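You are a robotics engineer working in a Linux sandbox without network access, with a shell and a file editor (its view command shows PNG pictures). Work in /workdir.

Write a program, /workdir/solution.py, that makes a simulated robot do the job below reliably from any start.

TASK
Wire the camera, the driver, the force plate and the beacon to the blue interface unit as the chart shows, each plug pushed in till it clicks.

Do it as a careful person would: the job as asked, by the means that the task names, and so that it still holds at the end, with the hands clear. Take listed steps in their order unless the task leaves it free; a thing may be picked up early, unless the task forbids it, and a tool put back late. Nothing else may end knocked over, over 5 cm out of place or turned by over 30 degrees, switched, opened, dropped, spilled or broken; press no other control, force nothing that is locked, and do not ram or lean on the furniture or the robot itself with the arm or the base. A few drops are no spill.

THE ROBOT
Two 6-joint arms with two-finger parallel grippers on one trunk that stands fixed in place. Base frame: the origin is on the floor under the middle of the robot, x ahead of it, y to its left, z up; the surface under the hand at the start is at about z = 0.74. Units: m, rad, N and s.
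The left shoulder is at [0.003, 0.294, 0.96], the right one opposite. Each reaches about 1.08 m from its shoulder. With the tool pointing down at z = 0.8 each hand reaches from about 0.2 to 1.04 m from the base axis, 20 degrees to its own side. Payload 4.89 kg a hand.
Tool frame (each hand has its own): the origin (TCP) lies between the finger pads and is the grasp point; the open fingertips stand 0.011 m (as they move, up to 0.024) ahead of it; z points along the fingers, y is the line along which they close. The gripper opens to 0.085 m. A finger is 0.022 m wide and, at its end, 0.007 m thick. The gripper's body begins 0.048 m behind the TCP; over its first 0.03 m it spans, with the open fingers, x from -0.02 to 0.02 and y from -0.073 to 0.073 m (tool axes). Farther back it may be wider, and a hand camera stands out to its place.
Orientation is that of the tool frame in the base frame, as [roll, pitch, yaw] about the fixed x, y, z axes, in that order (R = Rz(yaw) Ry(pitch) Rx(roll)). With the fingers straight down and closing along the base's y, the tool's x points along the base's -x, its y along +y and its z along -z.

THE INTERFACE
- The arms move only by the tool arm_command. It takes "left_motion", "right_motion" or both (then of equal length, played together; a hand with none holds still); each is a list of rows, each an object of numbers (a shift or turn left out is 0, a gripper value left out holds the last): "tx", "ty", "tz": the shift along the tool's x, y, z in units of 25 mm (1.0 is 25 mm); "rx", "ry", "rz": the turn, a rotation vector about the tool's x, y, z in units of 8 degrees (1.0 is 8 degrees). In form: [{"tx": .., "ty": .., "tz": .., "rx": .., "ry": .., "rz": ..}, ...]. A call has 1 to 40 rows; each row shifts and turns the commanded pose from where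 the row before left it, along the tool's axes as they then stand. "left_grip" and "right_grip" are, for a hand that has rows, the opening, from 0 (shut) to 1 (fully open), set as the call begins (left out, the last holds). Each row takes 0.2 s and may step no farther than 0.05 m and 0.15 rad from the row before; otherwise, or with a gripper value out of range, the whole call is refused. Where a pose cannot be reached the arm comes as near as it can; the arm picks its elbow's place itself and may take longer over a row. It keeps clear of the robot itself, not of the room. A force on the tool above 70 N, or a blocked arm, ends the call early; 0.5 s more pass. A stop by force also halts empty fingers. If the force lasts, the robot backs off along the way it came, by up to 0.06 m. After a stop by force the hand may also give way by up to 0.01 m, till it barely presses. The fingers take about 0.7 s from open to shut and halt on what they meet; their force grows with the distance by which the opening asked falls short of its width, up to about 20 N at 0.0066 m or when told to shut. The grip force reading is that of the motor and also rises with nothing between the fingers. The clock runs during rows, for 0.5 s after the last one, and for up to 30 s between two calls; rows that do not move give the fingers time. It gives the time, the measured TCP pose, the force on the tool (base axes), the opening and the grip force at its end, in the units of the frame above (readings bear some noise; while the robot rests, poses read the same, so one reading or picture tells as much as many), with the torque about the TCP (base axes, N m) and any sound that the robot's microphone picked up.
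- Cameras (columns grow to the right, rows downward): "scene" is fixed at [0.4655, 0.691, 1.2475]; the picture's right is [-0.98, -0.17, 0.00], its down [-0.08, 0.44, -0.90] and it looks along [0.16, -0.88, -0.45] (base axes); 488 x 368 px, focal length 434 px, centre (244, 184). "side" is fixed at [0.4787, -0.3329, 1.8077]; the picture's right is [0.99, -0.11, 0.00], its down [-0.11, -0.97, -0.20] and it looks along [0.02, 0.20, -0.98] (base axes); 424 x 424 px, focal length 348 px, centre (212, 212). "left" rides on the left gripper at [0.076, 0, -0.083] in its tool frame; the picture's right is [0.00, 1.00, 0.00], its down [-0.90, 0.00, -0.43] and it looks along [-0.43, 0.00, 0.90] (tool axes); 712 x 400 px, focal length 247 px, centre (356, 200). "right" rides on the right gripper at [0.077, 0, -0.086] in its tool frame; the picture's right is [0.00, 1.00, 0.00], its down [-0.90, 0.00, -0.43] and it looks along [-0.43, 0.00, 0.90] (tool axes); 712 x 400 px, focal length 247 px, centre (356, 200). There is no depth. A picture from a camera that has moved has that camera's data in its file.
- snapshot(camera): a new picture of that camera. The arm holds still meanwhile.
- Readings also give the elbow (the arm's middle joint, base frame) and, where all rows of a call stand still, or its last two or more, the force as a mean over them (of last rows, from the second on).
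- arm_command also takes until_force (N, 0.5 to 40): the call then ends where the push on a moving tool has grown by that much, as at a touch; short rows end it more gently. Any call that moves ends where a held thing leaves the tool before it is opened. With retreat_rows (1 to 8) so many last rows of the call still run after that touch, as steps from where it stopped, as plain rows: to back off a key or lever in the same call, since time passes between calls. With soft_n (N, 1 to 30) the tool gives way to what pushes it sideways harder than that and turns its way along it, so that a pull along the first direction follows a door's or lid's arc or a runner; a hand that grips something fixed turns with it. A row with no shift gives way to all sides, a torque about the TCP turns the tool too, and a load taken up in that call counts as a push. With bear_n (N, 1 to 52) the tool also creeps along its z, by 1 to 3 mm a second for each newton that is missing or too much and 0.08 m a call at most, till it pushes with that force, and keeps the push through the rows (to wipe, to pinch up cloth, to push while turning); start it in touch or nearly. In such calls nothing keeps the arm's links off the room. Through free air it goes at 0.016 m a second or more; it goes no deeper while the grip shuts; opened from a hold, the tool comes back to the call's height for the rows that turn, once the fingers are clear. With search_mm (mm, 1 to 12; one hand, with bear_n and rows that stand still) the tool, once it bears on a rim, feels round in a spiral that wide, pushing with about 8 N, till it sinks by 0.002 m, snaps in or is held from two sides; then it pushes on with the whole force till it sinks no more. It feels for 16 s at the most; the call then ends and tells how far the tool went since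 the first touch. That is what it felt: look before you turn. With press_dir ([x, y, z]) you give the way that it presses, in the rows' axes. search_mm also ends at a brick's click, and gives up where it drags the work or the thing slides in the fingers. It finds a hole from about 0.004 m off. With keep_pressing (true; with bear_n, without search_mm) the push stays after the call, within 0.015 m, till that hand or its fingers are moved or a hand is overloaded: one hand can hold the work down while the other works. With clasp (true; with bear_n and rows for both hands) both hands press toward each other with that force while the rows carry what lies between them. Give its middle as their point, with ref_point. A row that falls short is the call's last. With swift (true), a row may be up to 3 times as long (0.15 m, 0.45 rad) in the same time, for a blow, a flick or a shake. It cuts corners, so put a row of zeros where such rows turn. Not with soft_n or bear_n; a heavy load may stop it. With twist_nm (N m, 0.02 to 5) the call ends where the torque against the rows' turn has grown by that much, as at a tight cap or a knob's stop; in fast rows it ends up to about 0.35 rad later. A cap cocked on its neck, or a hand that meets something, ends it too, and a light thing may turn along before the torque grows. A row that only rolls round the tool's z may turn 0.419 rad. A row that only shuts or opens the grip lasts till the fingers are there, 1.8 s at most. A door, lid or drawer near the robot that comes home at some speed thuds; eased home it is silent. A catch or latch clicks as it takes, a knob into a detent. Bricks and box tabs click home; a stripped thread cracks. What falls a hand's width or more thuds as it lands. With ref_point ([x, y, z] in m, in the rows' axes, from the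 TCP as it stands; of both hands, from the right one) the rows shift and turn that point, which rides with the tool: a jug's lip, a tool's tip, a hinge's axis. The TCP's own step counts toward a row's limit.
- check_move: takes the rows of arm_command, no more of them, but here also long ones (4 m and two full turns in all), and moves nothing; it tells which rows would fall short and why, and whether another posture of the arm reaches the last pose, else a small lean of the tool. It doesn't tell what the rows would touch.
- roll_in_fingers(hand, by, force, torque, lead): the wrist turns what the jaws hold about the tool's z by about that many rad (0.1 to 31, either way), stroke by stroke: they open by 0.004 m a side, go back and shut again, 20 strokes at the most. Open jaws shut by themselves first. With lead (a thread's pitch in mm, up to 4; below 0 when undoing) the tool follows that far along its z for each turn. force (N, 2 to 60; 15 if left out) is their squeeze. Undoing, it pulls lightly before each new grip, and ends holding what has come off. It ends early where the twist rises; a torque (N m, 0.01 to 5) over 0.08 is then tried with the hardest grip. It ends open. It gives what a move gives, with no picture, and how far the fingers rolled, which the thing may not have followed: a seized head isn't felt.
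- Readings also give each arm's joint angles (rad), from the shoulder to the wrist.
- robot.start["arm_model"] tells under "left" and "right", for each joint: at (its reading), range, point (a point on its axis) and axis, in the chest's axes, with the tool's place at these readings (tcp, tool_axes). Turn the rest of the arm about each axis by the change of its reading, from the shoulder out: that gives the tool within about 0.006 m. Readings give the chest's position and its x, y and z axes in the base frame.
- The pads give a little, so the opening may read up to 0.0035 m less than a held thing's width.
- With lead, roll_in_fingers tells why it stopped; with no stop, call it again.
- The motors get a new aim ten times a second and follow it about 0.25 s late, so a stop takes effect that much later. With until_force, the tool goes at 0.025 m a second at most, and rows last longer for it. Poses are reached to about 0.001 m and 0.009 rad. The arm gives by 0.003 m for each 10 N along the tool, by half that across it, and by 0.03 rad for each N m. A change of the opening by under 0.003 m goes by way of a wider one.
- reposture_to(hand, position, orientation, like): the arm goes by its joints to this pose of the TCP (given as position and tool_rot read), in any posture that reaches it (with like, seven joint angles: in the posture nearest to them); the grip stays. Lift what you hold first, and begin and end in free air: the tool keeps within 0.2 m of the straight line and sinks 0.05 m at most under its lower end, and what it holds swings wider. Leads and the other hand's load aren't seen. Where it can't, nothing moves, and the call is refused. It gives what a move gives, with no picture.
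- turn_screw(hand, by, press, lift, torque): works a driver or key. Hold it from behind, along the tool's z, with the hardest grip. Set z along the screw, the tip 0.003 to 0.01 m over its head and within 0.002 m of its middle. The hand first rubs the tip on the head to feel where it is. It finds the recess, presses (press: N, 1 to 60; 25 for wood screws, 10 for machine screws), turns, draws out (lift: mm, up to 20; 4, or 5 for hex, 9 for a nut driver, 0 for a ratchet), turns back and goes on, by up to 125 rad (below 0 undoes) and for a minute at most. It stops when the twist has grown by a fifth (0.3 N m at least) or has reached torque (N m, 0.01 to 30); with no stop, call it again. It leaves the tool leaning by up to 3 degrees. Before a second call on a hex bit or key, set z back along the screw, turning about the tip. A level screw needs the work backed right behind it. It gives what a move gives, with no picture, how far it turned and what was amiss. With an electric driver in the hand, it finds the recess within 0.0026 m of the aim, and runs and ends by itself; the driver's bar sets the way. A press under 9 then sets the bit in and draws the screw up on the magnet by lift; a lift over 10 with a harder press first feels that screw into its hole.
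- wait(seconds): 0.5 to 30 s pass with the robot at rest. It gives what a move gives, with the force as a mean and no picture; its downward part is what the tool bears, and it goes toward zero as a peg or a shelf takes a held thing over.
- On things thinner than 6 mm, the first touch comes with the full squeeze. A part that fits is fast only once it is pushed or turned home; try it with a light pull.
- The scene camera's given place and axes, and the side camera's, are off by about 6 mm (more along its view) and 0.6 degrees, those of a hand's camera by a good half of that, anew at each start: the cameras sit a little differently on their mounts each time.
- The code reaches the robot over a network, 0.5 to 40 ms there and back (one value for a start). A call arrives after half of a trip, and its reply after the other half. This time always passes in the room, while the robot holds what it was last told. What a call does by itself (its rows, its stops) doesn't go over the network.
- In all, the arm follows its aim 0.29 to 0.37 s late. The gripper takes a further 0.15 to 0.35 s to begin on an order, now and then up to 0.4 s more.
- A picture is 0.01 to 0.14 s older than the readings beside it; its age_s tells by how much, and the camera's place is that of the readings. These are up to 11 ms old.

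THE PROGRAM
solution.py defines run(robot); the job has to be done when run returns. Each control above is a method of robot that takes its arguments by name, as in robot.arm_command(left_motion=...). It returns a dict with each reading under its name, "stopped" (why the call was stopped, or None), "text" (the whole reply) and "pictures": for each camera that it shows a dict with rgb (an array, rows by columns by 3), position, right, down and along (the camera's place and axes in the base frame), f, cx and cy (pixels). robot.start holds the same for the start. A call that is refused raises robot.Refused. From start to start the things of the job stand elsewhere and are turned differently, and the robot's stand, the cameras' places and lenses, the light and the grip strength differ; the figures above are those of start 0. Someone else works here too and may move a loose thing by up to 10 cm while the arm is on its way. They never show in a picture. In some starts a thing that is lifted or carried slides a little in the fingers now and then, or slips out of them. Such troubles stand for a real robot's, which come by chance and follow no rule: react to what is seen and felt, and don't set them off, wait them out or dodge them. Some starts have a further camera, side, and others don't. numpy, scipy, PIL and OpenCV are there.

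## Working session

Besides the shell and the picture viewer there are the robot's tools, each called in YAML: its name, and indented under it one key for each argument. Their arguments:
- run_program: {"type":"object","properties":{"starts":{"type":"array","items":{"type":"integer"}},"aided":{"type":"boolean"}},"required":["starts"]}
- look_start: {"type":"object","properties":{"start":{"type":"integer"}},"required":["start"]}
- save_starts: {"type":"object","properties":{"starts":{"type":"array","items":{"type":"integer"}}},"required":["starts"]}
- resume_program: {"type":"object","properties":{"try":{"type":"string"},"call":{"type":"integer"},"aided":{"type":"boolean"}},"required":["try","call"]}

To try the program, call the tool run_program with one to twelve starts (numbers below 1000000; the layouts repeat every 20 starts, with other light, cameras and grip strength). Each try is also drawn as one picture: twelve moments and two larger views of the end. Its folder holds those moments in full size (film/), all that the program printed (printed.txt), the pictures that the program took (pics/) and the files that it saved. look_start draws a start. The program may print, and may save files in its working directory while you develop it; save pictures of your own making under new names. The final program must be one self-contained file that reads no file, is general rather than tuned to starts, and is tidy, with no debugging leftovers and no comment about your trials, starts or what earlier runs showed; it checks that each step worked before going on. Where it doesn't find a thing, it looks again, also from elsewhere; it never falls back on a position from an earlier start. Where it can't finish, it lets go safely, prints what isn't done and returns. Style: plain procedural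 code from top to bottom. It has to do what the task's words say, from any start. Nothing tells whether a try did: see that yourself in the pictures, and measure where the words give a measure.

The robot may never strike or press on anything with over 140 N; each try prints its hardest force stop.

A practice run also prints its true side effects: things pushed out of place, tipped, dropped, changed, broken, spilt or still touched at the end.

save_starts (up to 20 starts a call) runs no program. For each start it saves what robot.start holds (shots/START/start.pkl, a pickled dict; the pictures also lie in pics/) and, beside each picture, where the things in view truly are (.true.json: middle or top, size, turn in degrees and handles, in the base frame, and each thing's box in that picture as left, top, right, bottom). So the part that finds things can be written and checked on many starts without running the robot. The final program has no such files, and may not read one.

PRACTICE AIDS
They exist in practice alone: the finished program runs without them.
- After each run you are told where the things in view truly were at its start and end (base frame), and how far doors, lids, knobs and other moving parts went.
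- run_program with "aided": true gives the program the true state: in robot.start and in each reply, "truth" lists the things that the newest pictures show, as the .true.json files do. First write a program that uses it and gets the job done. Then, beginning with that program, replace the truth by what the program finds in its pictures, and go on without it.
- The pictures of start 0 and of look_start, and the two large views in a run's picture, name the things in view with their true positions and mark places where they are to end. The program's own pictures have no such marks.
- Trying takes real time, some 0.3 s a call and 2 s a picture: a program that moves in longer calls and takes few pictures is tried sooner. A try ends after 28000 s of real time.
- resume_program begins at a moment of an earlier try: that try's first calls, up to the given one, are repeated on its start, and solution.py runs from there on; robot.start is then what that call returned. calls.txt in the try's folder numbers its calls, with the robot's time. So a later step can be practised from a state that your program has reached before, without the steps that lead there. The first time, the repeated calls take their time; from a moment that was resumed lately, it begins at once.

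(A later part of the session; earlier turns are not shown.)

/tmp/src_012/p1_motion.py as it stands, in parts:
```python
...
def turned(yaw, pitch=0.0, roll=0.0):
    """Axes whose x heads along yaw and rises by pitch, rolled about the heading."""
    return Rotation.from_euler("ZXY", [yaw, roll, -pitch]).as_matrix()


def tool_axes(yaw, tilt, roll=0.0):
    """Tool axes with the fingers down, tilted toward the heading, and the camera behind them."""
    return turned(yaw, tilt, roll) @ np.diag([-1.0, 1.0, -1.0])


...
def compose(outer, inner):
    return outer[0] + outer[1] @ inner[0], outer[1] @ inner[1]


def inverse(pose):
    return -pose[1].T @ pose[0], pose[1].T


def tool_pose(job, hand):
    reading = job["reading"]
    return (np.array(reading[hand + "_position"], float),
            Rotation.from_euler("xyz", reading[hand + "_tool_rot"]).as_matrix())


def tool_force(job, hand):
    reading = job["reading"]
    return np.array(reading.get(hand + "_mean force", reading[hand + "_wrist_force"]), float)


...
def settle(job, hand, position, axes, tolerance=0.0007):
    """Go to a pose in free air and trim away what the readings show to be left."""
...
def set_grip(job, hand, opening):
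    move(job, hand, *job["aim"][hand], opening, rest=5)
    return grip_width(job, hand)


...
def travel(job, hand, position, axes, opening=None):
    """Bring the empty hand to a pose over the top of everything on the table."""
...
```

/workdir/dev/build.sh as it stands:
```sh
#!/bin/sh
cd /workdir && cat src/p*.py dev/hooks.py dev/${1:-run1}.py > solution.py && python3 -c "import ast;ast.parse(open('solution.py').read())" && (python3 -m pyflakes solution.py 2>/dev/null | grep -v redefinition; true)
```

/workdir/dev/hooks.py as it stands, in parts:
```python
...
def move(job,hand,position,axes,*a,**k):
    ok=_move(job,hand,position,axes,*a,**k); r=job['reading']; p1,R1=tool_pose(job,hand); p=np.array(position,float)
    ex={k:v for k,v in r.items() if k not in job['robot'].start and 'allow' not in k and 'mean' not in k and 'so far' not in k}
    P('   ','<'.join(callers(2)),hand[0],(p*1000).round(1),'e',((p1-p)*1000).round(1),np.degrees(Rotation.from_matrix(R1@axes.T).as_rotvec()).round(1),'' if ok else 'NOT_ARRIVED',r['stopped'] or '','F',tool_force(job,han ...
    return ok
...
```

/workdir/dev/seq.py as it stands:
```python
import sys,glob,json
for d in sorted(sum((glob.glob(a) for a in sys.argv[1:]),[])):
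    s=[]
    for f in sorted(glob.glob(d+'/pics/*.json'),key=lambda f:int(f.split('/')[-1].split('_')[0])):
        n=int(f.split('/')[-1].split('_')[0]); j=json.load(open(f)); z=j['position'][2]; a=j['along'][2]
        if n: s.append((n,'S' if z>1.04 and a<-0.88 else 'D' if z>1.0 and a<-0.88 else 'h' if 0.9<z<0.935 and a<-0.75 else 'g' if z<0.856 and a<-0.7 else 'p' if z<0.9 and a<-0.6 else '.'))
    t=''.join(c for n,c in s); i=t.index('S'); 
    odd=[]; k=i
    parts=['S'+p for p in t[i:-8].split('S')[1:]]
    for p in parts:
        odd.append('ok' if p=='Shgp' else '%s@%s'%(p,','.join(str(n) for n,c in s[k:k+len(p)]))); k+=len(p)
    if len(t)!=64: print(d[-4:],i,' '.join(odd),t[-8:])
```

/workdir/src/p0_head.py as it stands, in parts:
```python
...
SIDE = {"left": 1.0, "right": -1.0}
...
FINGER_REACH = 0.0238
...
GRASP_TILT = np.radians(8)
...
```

View /workdir/v/a.png

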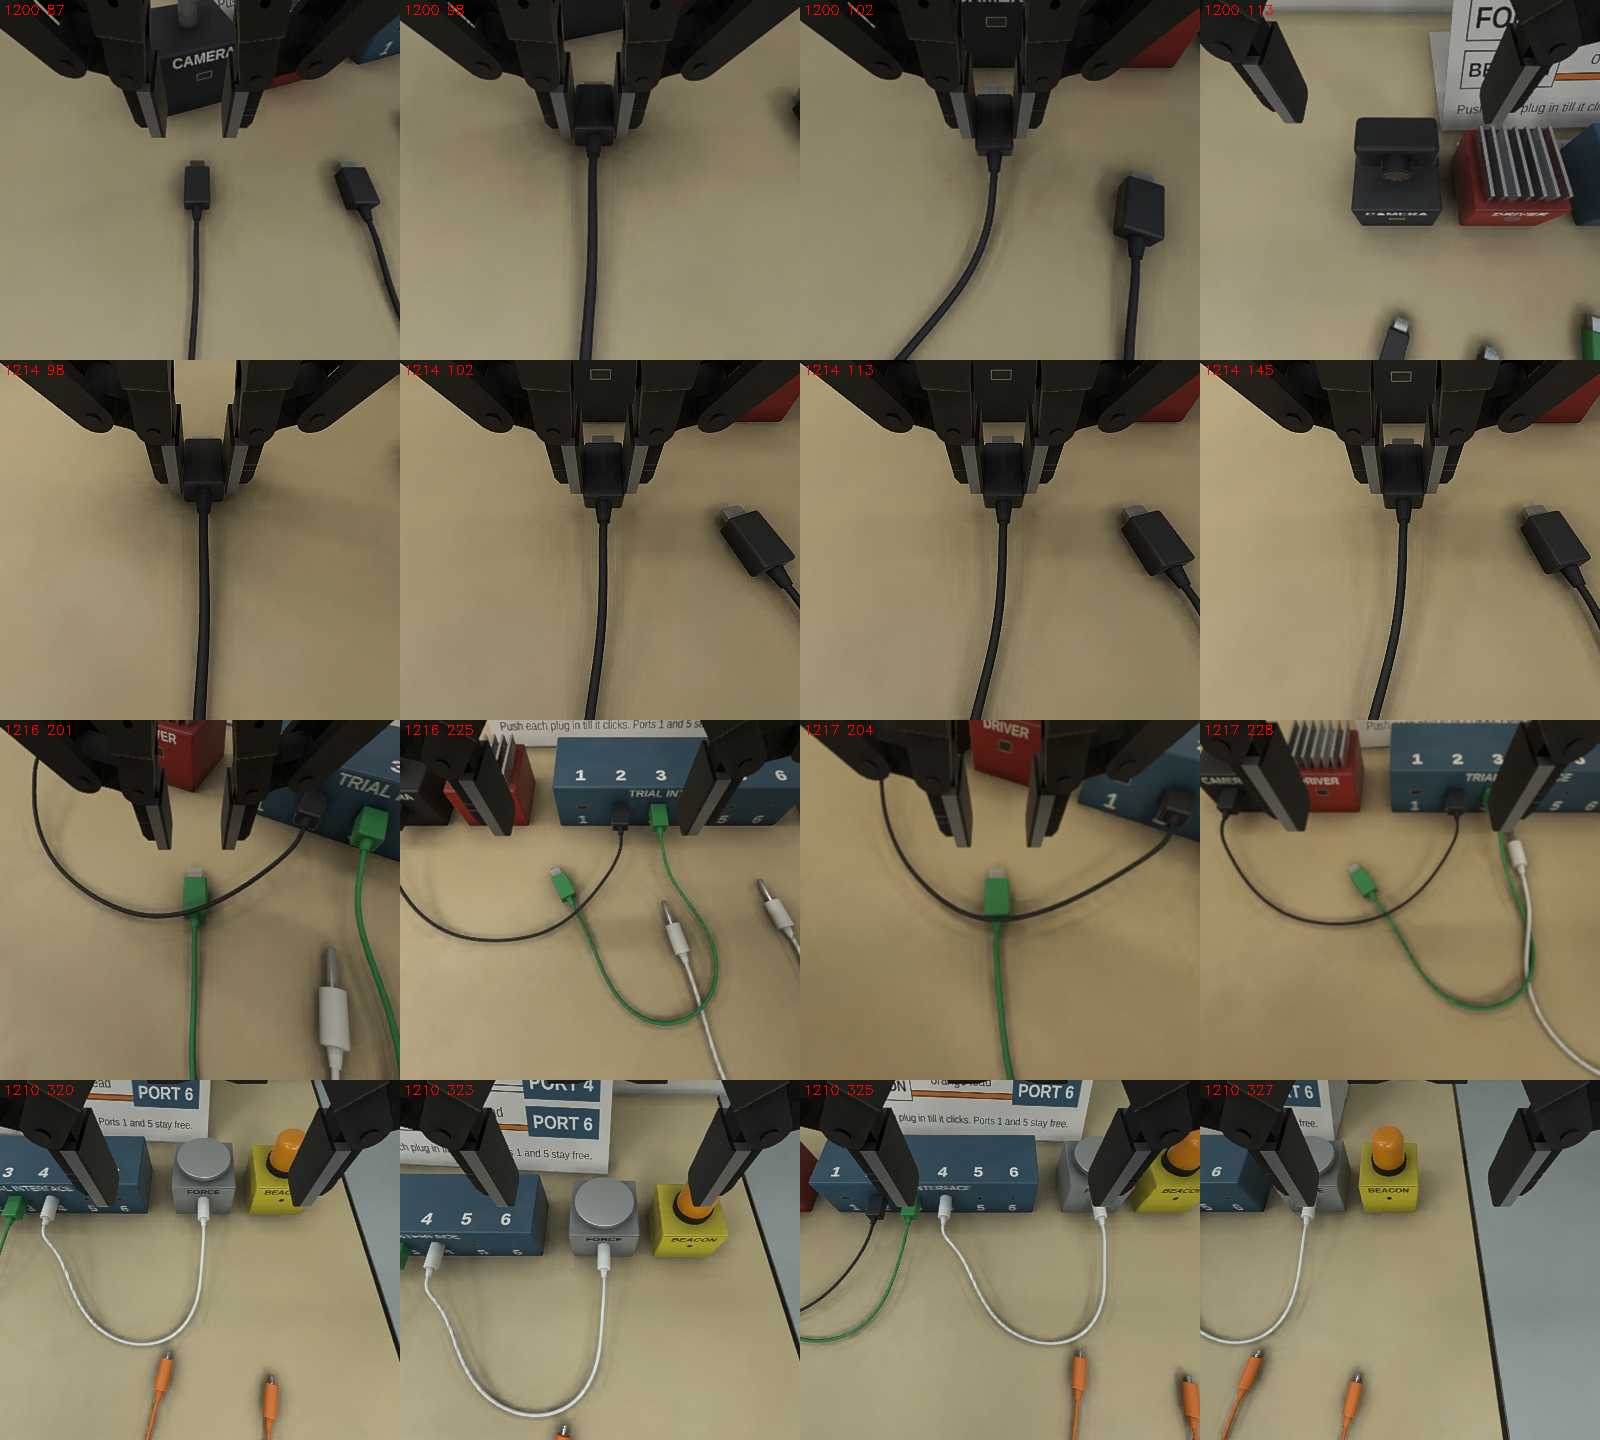

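run_program:
  starts: [52305,72325,52307,72327,52311,72331,52316,52317,52312,52303]

```text
start 52305: the program ran to its end; ended at 649 s after 367 calls; force stops 0; side effects: none; picture: runs/021_start52305/film.png
truly, at the start (base frame, m): black lead middle [0.527, 0.169, 0.743]; black lead plug middle [0.649, 0.225, 0.747], turned -93.0 degrees; black lead plug middle [0.644, 0.101, 0.747], turned -93.0 degrees; green lead middle [0.6, -0.04, 0.744]; green lead plug middle [0.724, 0.023, 0.748], turned -89.0 degrees; green lead plug middle [0.718, -0.101, 0.748], turned -91.0 degrees; white lead middle [0.574, -0.159, 0.744]; white lead plug middle [0.66, -0.272, 0.748], turned -119.0 degrees; white lead plug middle [0.719, -0.167, 0.748], turned -114.0 degrees; orange lead middle [0.588, -0.459, 0.743]; orange lead plug middle [0.722, -0.459, 0.747], turned -63.0 degrees; orange lead plug middle [0.666, -0.349, 0.747], turned -63.0 degrees
truly, at the end (base frame, m): black lead middle [0.666, 0.088, 0.759]; black lead plug middle [0.765, 0.225, 0.78], turned -90.0 degrees; black lead plug middle [0.765, -0.049, 0.78], turned -90.0 degrees; green lead middle [0.661, -0.01, 0.758]; green lead plug middle [0.767, 0.115, 0.78], turned -90.0 degrees; green lead plug middle [0.767, -0.096, 0.78], turned -90.0 degrees; white lead middle [0.673, -0.212, 0.759]; white lead plug middle [0.776, -0.355, 0.78], turned -90.0 degrees; white lead plug middle [0.776, -0.143, 0.78], turned -90.0 degrees; orange lead middle [0.658, -0.352, 0.759]; orange lead plug middle [0.766, -0.465, 0.78], turned -90.0 degrees; orange lead plug middle [0.766, -0.237, 0.78], turned -90.0 degrees; thumb nut middle [0.709, 0.48, 0.751], turned -90.0 degrees; thumb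 nut middle [0.771, 0.48, 0.751], turned -90.0 degrees; palm plate middle [0.768, 0.618, 0.753], turned -78.0 degrees
All four leads are wired as the chart shows; each plug clicked and sits home.

start 72325: the program ran to its end; ended at 634 s after 363 calls; force stops 0; side effects: none; picture: runs/021_start72325/film.png
truly, at the start (base frame, m): black lead middle [0.527, 0.168, 0.743]; black lead plug middle [0.65, 0.225, 0.747], turned -93.0 degrees; black lead plug middle [0.644, 0.101, 0.747], turned -93.0 degrees; green lead middle [0.599, -0.04, 0.744]; green lead plug middle [0.724, 0.023, 0.748], turned -89.0 degrees; green lead plug middle [0.718, -0.102, 0.748], turned -91.0 degrees; white lead middle [0.574, -0.159, 0.744]; white lead plug middle [0.66, -0.273, 0.748], turned -119.0 degrees; white lead plug middle [0.719, -0.167, 0.748], turned -114.0 degrees; orange lead middle [0.588, -0.459, 0.743]; orange lead plug middle [0.722, -0.46, 0.747], turned -63.0 degrees; orange lead plug middle [0.666, -0.35, 0.747], turned -63.0 degrees
truly, at the end (base frame, m): black lead middle [0.666, 0.087, 0.759]; black lead plug middle [0.765, 0.225, 0.78], turned -89.0 degrees; black lead plug middle [0.765, -0.05, 0.78], turned -90.0 degrees; green lead middle [0.661, -0.01, 0.758]; green lead plug middle [0.767, 0.115, 0.78], turned -90.0 degrees; green lead plug middle [0.767, -0.097, 0.78], turned -90.0 degrees; white lead middle [0.673, -0.213, 0.759]; white lead plug middle [0.776, -0.355, 0.78], turned -90.0 degrees; white lead plug middle [0.776, -0.143, 0.78], turned -90.0 degrees; orange lead middle [0.657, -0.352, 0.759]; orange lead plug middle [0.766, -0.465, 0.78], turned -90.0 degrees; orange lead plug middle [0.766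, -0.237, 0.78], turned -90.0 degrees
All four leads are wired as the chart shows; each plug clicked and sits home.

start 52307: the program ran to its end; ended at 684 s after 390 calls; force stops 0; side effects: none; picture: runs/021_start52307/film.png
truly, at the start (base frame, m): black lead middle [0.483, 0.029, 0.744]; black lead plug middle [0.573, 0.127, 0.747], turned -65.0 degrees; black lead plug middle [0.618, 0.015, 0.747], turned -70.0 degrees; green lead middle [0.514, 0.055, 0.744]; green lead plug middle [0.649, 0.08, 0.748], turned -106.0 degrees; green lead plug middle [0.611, -0.04, 0.748], turned -106.0 degrees; white lead middle [0.468, -0.142, 0.743]; white lead plug middle [0.558, -0.255, 0.748], turned -116.0 degrees; white lead plug middle [0.612, -0.143, 0.748], turned -116.0 degrees; orange lead middle [0.509, -0.45, 0.743]; orange lead plug middle [0.615, -0.533, 0.747], turned -101.0 degrees; orange lead plug middle [0.638, -0.411, 0.747], turned -101.0 degrees
truly, at the end (base frame, m): black lead middle [0.617, 0.088, 0.758]; black lead plug middle [0.715, 0.225, 0.78], turned -90.0 degrees; black lead plug middle [0.715, -0.05, 0.78], turned -90.0 degrees; green lead middle [0.605, 0.01, 0.759]; green lead plug middle [0.717, 0.115, 0.78], turned -90.0 degrees; green lead plug middle [0.717, -0.097, 0.78], turned -90.0 degrees; white lead middle [0.605, -0.25, 0.758]; white lead plug middle [0.726, -0.355, 0.78], turned -90.0 degrees; white lead plug middle [0.726, -0.143, 0.78], turned -90.0 degrees; orange lead middle [0.607, -0.349, 0.759]; orange lead plug middle [0.716, -0.465, 0.78], turned -90.0 degrees; orange lead plug middle [0.716, -0.238, 0.78], turned -90.0 degrees
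All four leads are wired as the chart shows; each plug clicked and sits home.

start 72327: the program ran to its end; ended at 745 s after 407 calls; force stops 0; side effects: none; picture: runs/021_start72327/film.png
truly, at the start (base frame, m): black lead middle [0.483, 0.03, 0.744]; black lead plug middle [0.573, 0.128, 0.747], turned -65.0 degrees; black lead plug middle [0.618, 0.016, 0.747], turned -70.0 degrees; green lead middle [0.514, 0.055, 0.744]; green lead plug middle [0.648, 0.08, 0.748], turned -106.0 degrees; green lead plug middle [0.611, -0.039, 0.748], turned -105.0 degrees; white lead middle [0.468, -0.142, 0.743]; white lead plug middle [0.558, -0.254, 0.748], turned -116.0 degrees; white lead plug middle [0.612, -0.143, 0.748], turned -116.0 degrees; orange lead middle [0.509, -0.45, 0.743]; orange lead plug middle [0.615, -0.533, 0.747], turned -101.0 degrees; orange lead plug middle [0.638, -0.411, 0.747], turned -101.0 degrees
truly, at the end (base frame, m): black lead middle [0.615, 0.084, 0.757]; black lead plug middle [0.714, 0.223, 0.78], turned -84.0 degrees; black lead plug middle [0.715, -0.049, 0.78], turned -90.0 degrees; green lead middle [0.605, 0.01, 0.759]; green lead plug middle [0.717, 0.115, 0.78], turned -90.0 degrees; green lead plug middle [0.717, -0.096, 0.78], turned -90.0 degrees; white lead middle [0.606, -0.25, 0.758]; white lead plug middle [0.726, -0.355, 0.78], turned -90.0 degrees; white lead plug middle [0.726, -0.143, 0.78], turned -90.0 degrees; orange lead middle [0.607, -0.349, 0.759]; orange lead plug middle [0.716, -0.465, 0.78], turned -90.0 degrees; orange lead plug middle [0.716, -0.237, 0.78], turned -90.0 degrees; thumb nut middle [0.597, 0.48, 0.751], turned -90.0 degrees; gripper finger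 middle [0.541, 0.62, 0.789], turned -90.0 degrees; thumb nut middle [0.659, 0.48, 0.751], turned -90.0 degrees; thumb nut middle [0.721, 0.48, 0.751], turned -90.0 degrees
All four leads are wired as the chart shows; each plug clicked and sits home.

start 52311: the program ran to its end; ended at 726 s after 411 calls; force stops 0; side effects: none; picture: runs/021_start52311/film.png
truly, at the start (base frame, m): black lead middle [0.492, 0.172, 0.743]; black lead plug middle [0.607, 0.241, 0.747], turned -86.0 degrees; black lead plug middle [0.615, 0.117, 0.747], turned -86.0 degrees; green lead middle [0.484, -0.013, 0.743]; green lead plug middle [0.62, -0.019, 0.748], turned -119.0 degrees; green lead plug middle [0.56, -0.127, 0.748], turned -119.0 degrees; white lead middle [0.484, -0.229, 0.743]; white lead plug middle [0.607, -0.303, 0.748], turned -96.0 degrees; white lead plug middle [0.619, -0.18, 0.748], turned -96.0 degrees; orange lead middle [0.438, -0.253, 0.744]; orange lead plug middle [0.527, -0.354, 0.747], turned -112.0 degrees; orange lead plug middle [0.572, -0.241, 0.747], turned -110.0 degrees; thumb nut middle [0.597, 0.48, 0.751], turned -90.0 degrees; thumb nut middle [0.659, 0.48, 0.751], turned -90.0 degrees
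truly, at the end (base frame, m): black lead middle [0.617, 0.088, 0.758]; black lead plug middle [0.715, 0.225, 0.78], turned -90.0 degrees; black lead plug middle [0.715, -0.049, 0.78], turned -90.0 degrees; green lead middle [0.605, 0.009, 0.759]; green lead plug middle [0.717, 0.115, 0.78], turned -90.0 degrees; green lead plug middle [0.717, -0.096, 0.78], turned -90.0 degrees; white lead middle [0.606, -0.25, 0.758]; white lead plug middle [0.726, -0.355, 0.78], turned -90.0 degrees; white lead plug middle [0.726, -0.144, 0.78], turned -90.0 degrees; orange lead middle [0.607, -0.352, 0.759]; orange lead plug middle [0.716, -0.465, 0.78], turned -90.0 degrees; orange lead plug middle [0.716, -0.237, 0.78], turned -90.0 degrees
All four leads are wired as the chart shows; each plug clicked and sits home.

start 72331: the program ran to its end; ended at 710 s after 401 calls; force stops 0; side effects: none; picture: runs/021_start72331/film.png
truly, at the start (base frame, m): black lead middle [0.492, 0.172, 0.743]; black lead plug middle [0.607, 0.241, 0.747], turned -86.0 degrees; black lead plug middle [0.615, 0.118, 0.747], turned -86.0 degrees; green lead middle [0.484, -0.013, 0.743]; green lead plug middle [0.621, -0.018, 0.748], turned -119.0 degrees; green lead plug middle [0.56, -0.126, 0.748], turned -119.0 degrees; white lead middle [0.484, -0.228, 0.743]; white lead plug middle [0.607, -0.303, 0.748], turned -96.0 degrees; white lead plug middle [0.619, -0.179, 0.748], turned -96.0 degrees; orange lead middle [0.439, -0.253, 0.744]; orange lead plug middle [0.527, -0.354, 0.747], turned -112.0 degrees; orange lead plug middle [0.573, -0.241, 0.747], turned -110.0 degrees
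truly, at the end (base frame, m): black lead middle [0.617, 0.089, 0.758]; black lead plug middle [0.715, 0.225, 0.78], turned -90.0 degrees; black lead plug middle [0.716, -0.049, 0.78], turned -90.0 degrees; green lead middle [0.605, 0.009, 0.759]; green lead plug middle [0.717, 0.115, 0.78], turned -90.0 degrees; green lead plug middle [0.718, -0.096, 0.78], turned -90.0 degrees; white lead middle [0.605, -0.25, 0.758]; white lead plug middle [0.726, -0.355, 0.78], turned -90.0 degrees; white lead plug middle [0.726, -0.143, 0.78], turned -90.0 degrees; orange lead middle [0.607, -0.351, 0.759]; orange lead plug middle [0.716, -0.465, 0.78], turned -90.0 degrees; orange lead plug middle [0.716, -0.237, 0.78], turned -90.0 degrees; gripper thumb middle [0.533, 0.56, 0.789], turned -90.0 degrees; thumb nut middle [0.597, 0.48, 0.751], turned -90.0 degrees; thumb nut middle [0.659, 0.48, 0.751], turned -90.0 degrees; thumb nut middle [0.721, 0.48, 0.751], turned -90.0 degrees
All four leads are wired as the chart shows; each plug clicked and sits home.

start 52316: the program ran to its end; ended at 681 s after 379 calls; force stops 0; side effects: none; picture: runs/021_start52316/film.png
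truly, at the start (base frame, m): black lead middle [0.545, 0.162, 0.743]; black lead plug middle [0.669, 0.214, 0.747], turned -95.0 degrees; black lead plug middle [0.659, 0.091, 0.747], turned -95.0 degrees; green lead middle [0.539, -0.11, 0.744]; green lead plug middle [0.609, 0.006, 0.748], turned -58.0 degrees; green lead plug middle [0.675, -0.099, 0.748], turned -58.0 degrees; white lead middle [0.471, -0.197, 0.743]; white lead plug middle [0.612, -0.228, 0.748], turned -77.0 degrees; white lead plug middle [0.584, -0.107, 0.748], turned -77.0 degrees; orange lead middle [0.441, -0.422, 0.743]; orange lead plug middle [0.574, -0.439, 0.747], turned -70.0 degrees; orange lead plug middle [0.531, -0.323, 0.747], turned -70.0 degrees
truly, at the end (base frame, m): black lead middle [0.617, 0.088, 0.758]; black lead plug middle [0.715, 0.225, 0.78], turned -90.0 degrees; black lead plug middle [0.715, -0.049, 0.78], turned -91.0 degrees; green lead middle [0.605, 0.01, 0.759]; green lead plug middle [0.717, 0.115, 0.781], turned -90.0 degrees; green lead plug middle [0.717, -0.097, 0.78], turned -90.0 degrees; white lead middle [0.605, -0.25, 0.758]; white lead plug middle [0.726, -0.355, 0.78], turned -90.0 degrees; white lead plug middle [0.726, -0.144, 0.78], turned -90.0 degrees; orange lead middle [0.607, -0.352, 0.759]; orange lead plug middle [0.716, -0.465, 0.78], turned -90.0 degrees; orange lead plug middle [0.716, -0.238, 0.78], turned -90.0 degrees; gripper thumb middle [0.533, 0.56, 0.789], turned -90.0 degrees; thumb nut middle [0.597, 0.48, 0.751], turned -90.0 degrees; gripper finger middle [0.541, 0.62, 0.789], turned -90.0 degrees; thumb nut middle [0.659, 0.48, 0.751], turned -90.0 degrees
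All four leads are wired as the chart shows; each plug clicked and sits home.

start 52317: the program ran to its end; ended at 669 s after 364 calls; force stops 0; side effects: none; picture: runs/021_start52317/film.png
truly, at the start (base frame, m): black lead middle [0.452, 0.281, 0.743]; black lead plug middle [0.586, 0.297, 0.747], turned -111.0 degrees; black lead plug middle [0.543, 0.181, 0.747], turned -111.0 degrees; green lead middle [0.412, -0.066, 0.744]; green lead plug middle [0.488, 0.047, 0.748], turned -62.0 degrees; green lead plug middle [0.547, -0.062, 0.748], turned -61.0 degrees; white lead middle [0.368, -0.199, 0.743]; white lead plug middle [0.5, -0.253, 0.748], turned -86.0 degrees; white lead plug middle [0.495, -0.127, 0.748], turned -91.0 degrees; orange lead middle [0.44, -0.373, 0.743]; orange lead plug middle [0.497, -0.495, 0.747], turned -128.0 degrees; orange lead plug middle [0.572, -0.397, 0.747], turned -128.0 degrees
truly, at the end (base frame, m): black lead middle [0.516, 0.089, 0.759]; black lead plug middle [0.615, 0.225, 0.78], turned -90.0 degrees; black lead plug middle [0.615, -0.049, 0.78], turned -90.0 degrees; green lead middle [0.512, -0.012, 0.757]; green lead plug middle [0.617, 0.115, 0.78], turned -90.0 degrees; green lead plug middle [0.617, -0.096, 0.779], turned -90.0 degrees; white lead middle [0.521, -0.216, 0.758]; white lead plug middle [0.626, -0.355, 0.78], turned -90.0 degrees; white lead plug middle [0.626, -0.143, 0.78], turned -90.0 degrees; orange lead middle [0.507, -0.351, 0.758]; orange lead plug middle [0.616, -0.465, 0.78], turned -90.0 degrees; orange lead plug middle [0.615, -0.237, 0.78], turned -90.0 degrees
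All four leads are wired as the chart shows; each plug clicked and sits home.

start 52312: the program ran to its end; ended at 641 s after 367 calls; force stops 0; side effects: none; picture: runs/021_start52312/film.png
truly, at the start (base frame, m): black lead middle [0.479, 0.146, 0.743]; black lead plug middle [0.567, 0.248, 0.747], turned -68.0 degrees; black lead plug middle [0.613, 0.133, 0.747], turned -68.0 degrees; green lead middle [0.477, -0.072, 0.743]; green lead plug middle [0.58, 0.017, 0.748], turned -76.0 degrees; green lead plug middle [0.61, -0.104, 0.748], turned -76.0 degrees; white lead middle [0.452, -0.133, 0.744]; white lead plug middle [0.593, -0.16, 0.748], turned -75.0 degrees; white lead plug middle [0.562, -0.041, 0.748], turned -75.0 degrees; orange lead middle [0.555, -0.528, 0.743]; orange lead plug middle [0.689, -0.543, 0.747], turned -69.0 degrees; orange lead plug middle [0.645, -0.427, 0.747], turned -69.0 degrees
truly, at the end (base frame, m): black lead middle [0.616, 0.088, 0.758]; black lead plug middle [0.715, 0.225, 0.78], turned -88.0 degrees; black lead plug middle [0.715, -0.049, 0.78], turned -91.0 degrees; green lead middle [0.605, 0.009, 0.759]; green lead plug middle [0.717, 0.115, 0.78], turned -90.0 degrees; green lead plug middle [0.717, -0.096, 0.78], turned -90.0 degrees; white lead middle [0.605, -0.248, 0.758]; white lead plug middle [0.726, -0.355, 0.78], turned -90.0 degrees; white lead plug middle [0.726, -0.143, 0.78], turned -90.0 degrees; orange lead middle [0.607, -0.352, 0.759]; orange lead plug middle [0.716, -0.465, 0.78], turned -90.0 degrees; orange lead plug middle [0.716, -0.237, 0.78], turned -90.0 degrees; gripper thumb middle [0.533, 0.56, 0.789], turned -90.0 degrees; gripper finger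 middle [0.541, 0.62, 0.789], turned -90.0 degrees; thumb nut middle [0.721, 0.48, 0.751], turned -90.0 degrees; palm plate middle [0.718, 0.618, 0.753], turned -78.0 degrees
All four leads are wired as the chart shows; each plug clicked and sits home.

start 52303: the program ran to its end; ended at 637 s after 372 calls; force stops 0; side effects: none; picture: runs/021_start52303/film.png
truly, at the start (base frame, m): black lead middle [0.343, 0.134, 0.743]; black lead plug middle [0.43, 0.237, 0.747], turned -68.0 degrees; black lead plug middle [0.477, 0.122, 0.747], turned -68.0 degrees; green lead middle [0.409, -0.104, 0.743]; green lead plug middle [0.497, 0.0, 0.748], turned -68.0 degrees; green lead plug middle [0.545, -0.115, 0.748], turned -68.0 degrees; white lead middle [0.406, -0.246, 0.743]; white lead plug middle [0.541, -0.296, 0.748], turned -85.0 degrees; white lead plug middle [0.53, -0.173, 0.748], turned -85.0 degrees; orange lead middle [0.375, -0.429, 0.743]; orange lead plug middle [0.502, -0.475, 0.747], turned -83.0 degrees; orange lead plug middle [0.486, -0.352, 0.747], turned -83.0 degrees; wiring chart middle [0.874, -0.083, 0.873], turned -84.0 degrees
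truly, at the end (base frame, m): black lead middle [0.516, 0.088, 0.757]; black lead plug middle [0.615, 0.225, 0.78], turned -89.0 degrees; black lead plug middle [0.615, -0.049, 0.778], turned -91.0 degrees; green lead middle [0.505, 0.009, 0.759]; green lead plug middle [0.617, 0.115, 0.78], turned -90.0 degrees; green lead plug middle [0.617, -0.097, 0.78], turned -90.0 degrees; white lead middle [0.505, -0.249, 0.758]; white lead plug middle [0.626, -0.355, 0.78], turned -90.0 degrees; white lead plug middle [0.626, -0.143, 0.78], turned -90.0 degrees; orange lead middle [0.507, -0.352, 0.759]; orange lead plug middle [0.616, -0.465, 0.78], turned -90.0 degrees; orange lead plug middle [0.616, -0.238, 0.78], turned -90.0 degrees; thumb nut middle [0.497, 0.48, 0.751], turned -90.0 degrees; thumb nut middle [0.559, 0.48, 0.751], turned -90.0 degrees; thumb nut middle [0.621, 0.48, 0.751], turned -90.0 degrees; palm plate middle [0.618, 0.617, 0.753], turned -78.0 degrees
All four leads are wired as the chart shows; each plug clicked and sits home.
```

```bash
cd /workdir && python3 dev/seq.py 'runs/021*'; cat > dev/run3.py <<'E'

def run(robot):
    job=dict(robot=robot,reading=robot.start,origin=np.array([0,0,0.74]),yaw=0.0,aim={},mount={h:np.zeros(6) for h in SIDE},clicked={},snaps=0)
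    for h in SIDE: job['aim'][h]=tool_pose(job,h)
    def blacks(cam): return [t for t in robot.snapshot(camera=cam)['truth'] if t['name']=='black lead plug']
    t=max(blacks('scene')+blacks('left')+blacks('right'),key=lambda t:abs(t['yaw']+90)+abs(t['tilt']-90))
    def tell(w):
        u=min(blacks('left'),key=lambda u:abs(u['centre'][1]-t['centre'][1])); print(w,u['centre'],u['yaw'],u['tilt'],'snaps',job['snaps'])
    c=np.array(t['centre']); c[1]+=0.017*np.radians(t['yaw']+90); c[2]=0.78
    held=(np.array([-0.002,0,FINGER_REACH-0.005]),tool_axes(0,GRASP_TILT).T)
    at,axes=compose((c,turned(0)),inverse(held))
    travel(job,'left',at-0.035*axes[:,2],axes,0.032); settle(job,'left',at,axes); tell('before')
    set_grip(job,'left',0); tell('gripped')
    out=[]
    for k in range(1,11):
        move(job,'left',at-[0.001*k,0,0],axes,rest=3); out.append('%.1f:%.0f%s'%((at-tool_pose(job,'left')[0])[0]*1000,tool_force(job,'left')[0],job['reading'].get('heard') or ''))
    print(out)
E
sh dev/build.sh run3; tail -1 runs/021_start72327/calls.txt runs/021_start52303/calls.txt 2>/dev/null || (tail -n1 runs/021_start72327/calls.txt; tail -n1 runs/021_start52303/calls.txt)
```

```text
2307 24 ok ok S@157 SD@159,161 S@176 SD@178,180 ok ok ok ok ok ok DDDDDDDD
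2311 24 ok ok ShD@161,164,168 ok ShD@220,223,240 ok ok ok ok ok DDDDDDDD
2327 24 ok ok S@161 SD@163,166 S@181 SD@183,185 ok ok ok ok ok ok DDDDDDDD
2331 24 ok ok ShD@158,161,165 ok ShgD@217,220,231,236 ok ok ok ok ok DDDDDDDD
407 745.1 s arm_command
372 637.1 s arm_command
```

resume_program:
  try: "021_start72327"
  call: 407
  aided: true

```text
start 72327: the program ran to its end; ended at 779 s after 22 calls; force stops 0; side effects: black trial lead a is still touched; picture: runs/022_start72327/film.png
truly, at the start (base frame, m): black lead middle [0.483, 0.03, 0.744]; black lead plug middle [0.573, 0.128, 0.747], turned -65.0 degrees; black lead plug middle [0.618, 0.016, 0.747], turned -70.0 degrees; green lead middle [0.514, 0.055, 0.744]; green lead plug middle [0.648, 0.08, 0.748], turned -106.0 degrees; green lead plug middle [0.611, -0.039, 0.748], turned -105.0 degrees; white lead middle [0.468, -0.142, 0.743]; white lead plug middle [0.558, -0.254, 0.748], turned -116.0 degrees; white lead plug middle [0.612, -0.143, 0.748], turned -116.0 degrees; orange lead middle [0.509, -0.45, 0.743]; orange lead plug middle [0.615, -0.533, 0.747], turned -101.0 degrees; orange lead plug middle [0.638, -0.411, 0.747], turned -101.0 degrees
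truly, at the end (base frame, m): black lead middle [0.611, 0.087, 0.758]; black lead plug middle [0.704, 0.226, 0.781], turned -90.0 degrees; black lead plug middle [0.715, -0.049, 0.78], turned -90.0 degrees; green lead middle [0.605, 0.01, 0.759]; green lead plug middle [0.717, 0.115, 0.78], turned -90.0 degrees; green lead plug middle [0.717, -0.096, 0.78], turned -90.0 degrees; white lead middle [0.606, -0.25, 0.758]; white lead plug middle [0.726, -0.355, 0.78], turned -90.0 degrees; white lead plug middle [0.726, -0.143, 0.78], turned -90.0 degrees; orange lead middle [0.607, -0.349, 0.759]; orange lead plug middle [0.716, -0.465, 0.78], turned -90.0 degrees; orange lead plug middle [0.716, -0.237, 0.78], turned -90.0 degrees; thumb nut middle [0.721, 0.48, 0.751], turned -90.0 degrees; thumb nut middle [0.659, 0.48, 0.751], turned -90.0 degrees; thumb nut middle [0.597, 0.48, 0.751], turned -90.0 degrees; wiring chart middle [0.961, -0.074, 0.873], turned -90.0 degrees
before [0.714, 0.223, 0.78] -84.0 91 snaps 0
gripped [0.714, 0.225, 0.78] -90.0 91 snaps 0
['-0.1:3', '0.0:7', '0.4:9', '1.2:10', '1.6:10', '4.9:4', '7.2:-0pop', '7.9:0', '8.7:-0', '10.7:0']
```

resume_program:
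  try: "021_start52303"
  call: 372
  aided: true

```text
start 52303: the program ran to its end; ended at 668 s after 19 calls; force stops 0; side effects: black trial lead b is still touched; picture: runs/023_start52303/film.png
truly, at the start (base frame, m): black lead middle [0.343, 0.134, 0.743]; black lead plug middle [0.43, 0.237, 0.747], turned -68.0 degrees; black lead plug middle [0.477, 0.122, 0.747], turned -68.0 degrees; green lead middle [0.409, -0.104, 0.743]; green lead plug middle [0.497, 0.0, 0.748], turned -68.0 degrees; green lead plug middle [0.545, -0.115, 0.748], turned -68.0 degrees; white lead middle [0.406, -0.246, 0.743]; white lead plug middle [0.541, -0.296, 0.748], turned -85.0 degrees; white lead plug middle [0.53, -0.173, 0.748], turned -85.0 degrees; orange lead middle [0.375, -0.429, 0.743]; orange lead plug middle [0.502, -0.475, 0.747], turned -83.0 degrees; orange lead plug middle [0.486, -0.352, 0.747], turned -83.0 degrees; wiring chart middle [0.874, -0.083, 0.873], turned -84.0 degrees
truly, at the end (base frame, m): black lead middle [0.511, 0.089, 0.757]; black lead plug middle [0.615, 0.225, 0.78], turned -89.0 degrees; black lead plug middle [0.605, -0.049, 0.779], turned -90.0 degrees; green lead middle [0.505, 0.009, 0.759]; green lead plug middle [0.617, 0.115, 0.78], turned -90.0 degrees; green lead plug middle [0.617, -0.097, 0.78], turned -90.0 degrees; white lead middle [0.505, -0.249, 0.758]; white lead plug middle [0.626, -0.355, 0.78], turned -90.0 degrees; white lead plug middle [0.626, -0.143, 0.78], turned -90.0 degrees; orange lead middle [0.507, -0.352, 0.759]; orange lead plug middle [0.616, -0.465, 0.78], turned -90.0 degrees; orange lead plug middle [0.616, -0.238, 0.78], turned -90.0 degrees; wiring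 chart middle [0.874, -0.083, 0.873], turned -84.0 degrees
before [0.615, -0.049, 0.778] -91.0 94 snaps 0
gripped [0.615, -0.049, 0.779] -91.0 93 snaps 0
['0.5:4', '0.5:7', '0.6:8', '1.5:9', '2.0:10', '2.3:10', '6.1:5', '8.2:-0pop', '9.3:-0', '10.5:0']
```

```bash
cd /workdir && cp dev/final_v1.py solution.py && cmp solution.py runs/021_start52303/solution.py && echo restored
```

```text
restored
```

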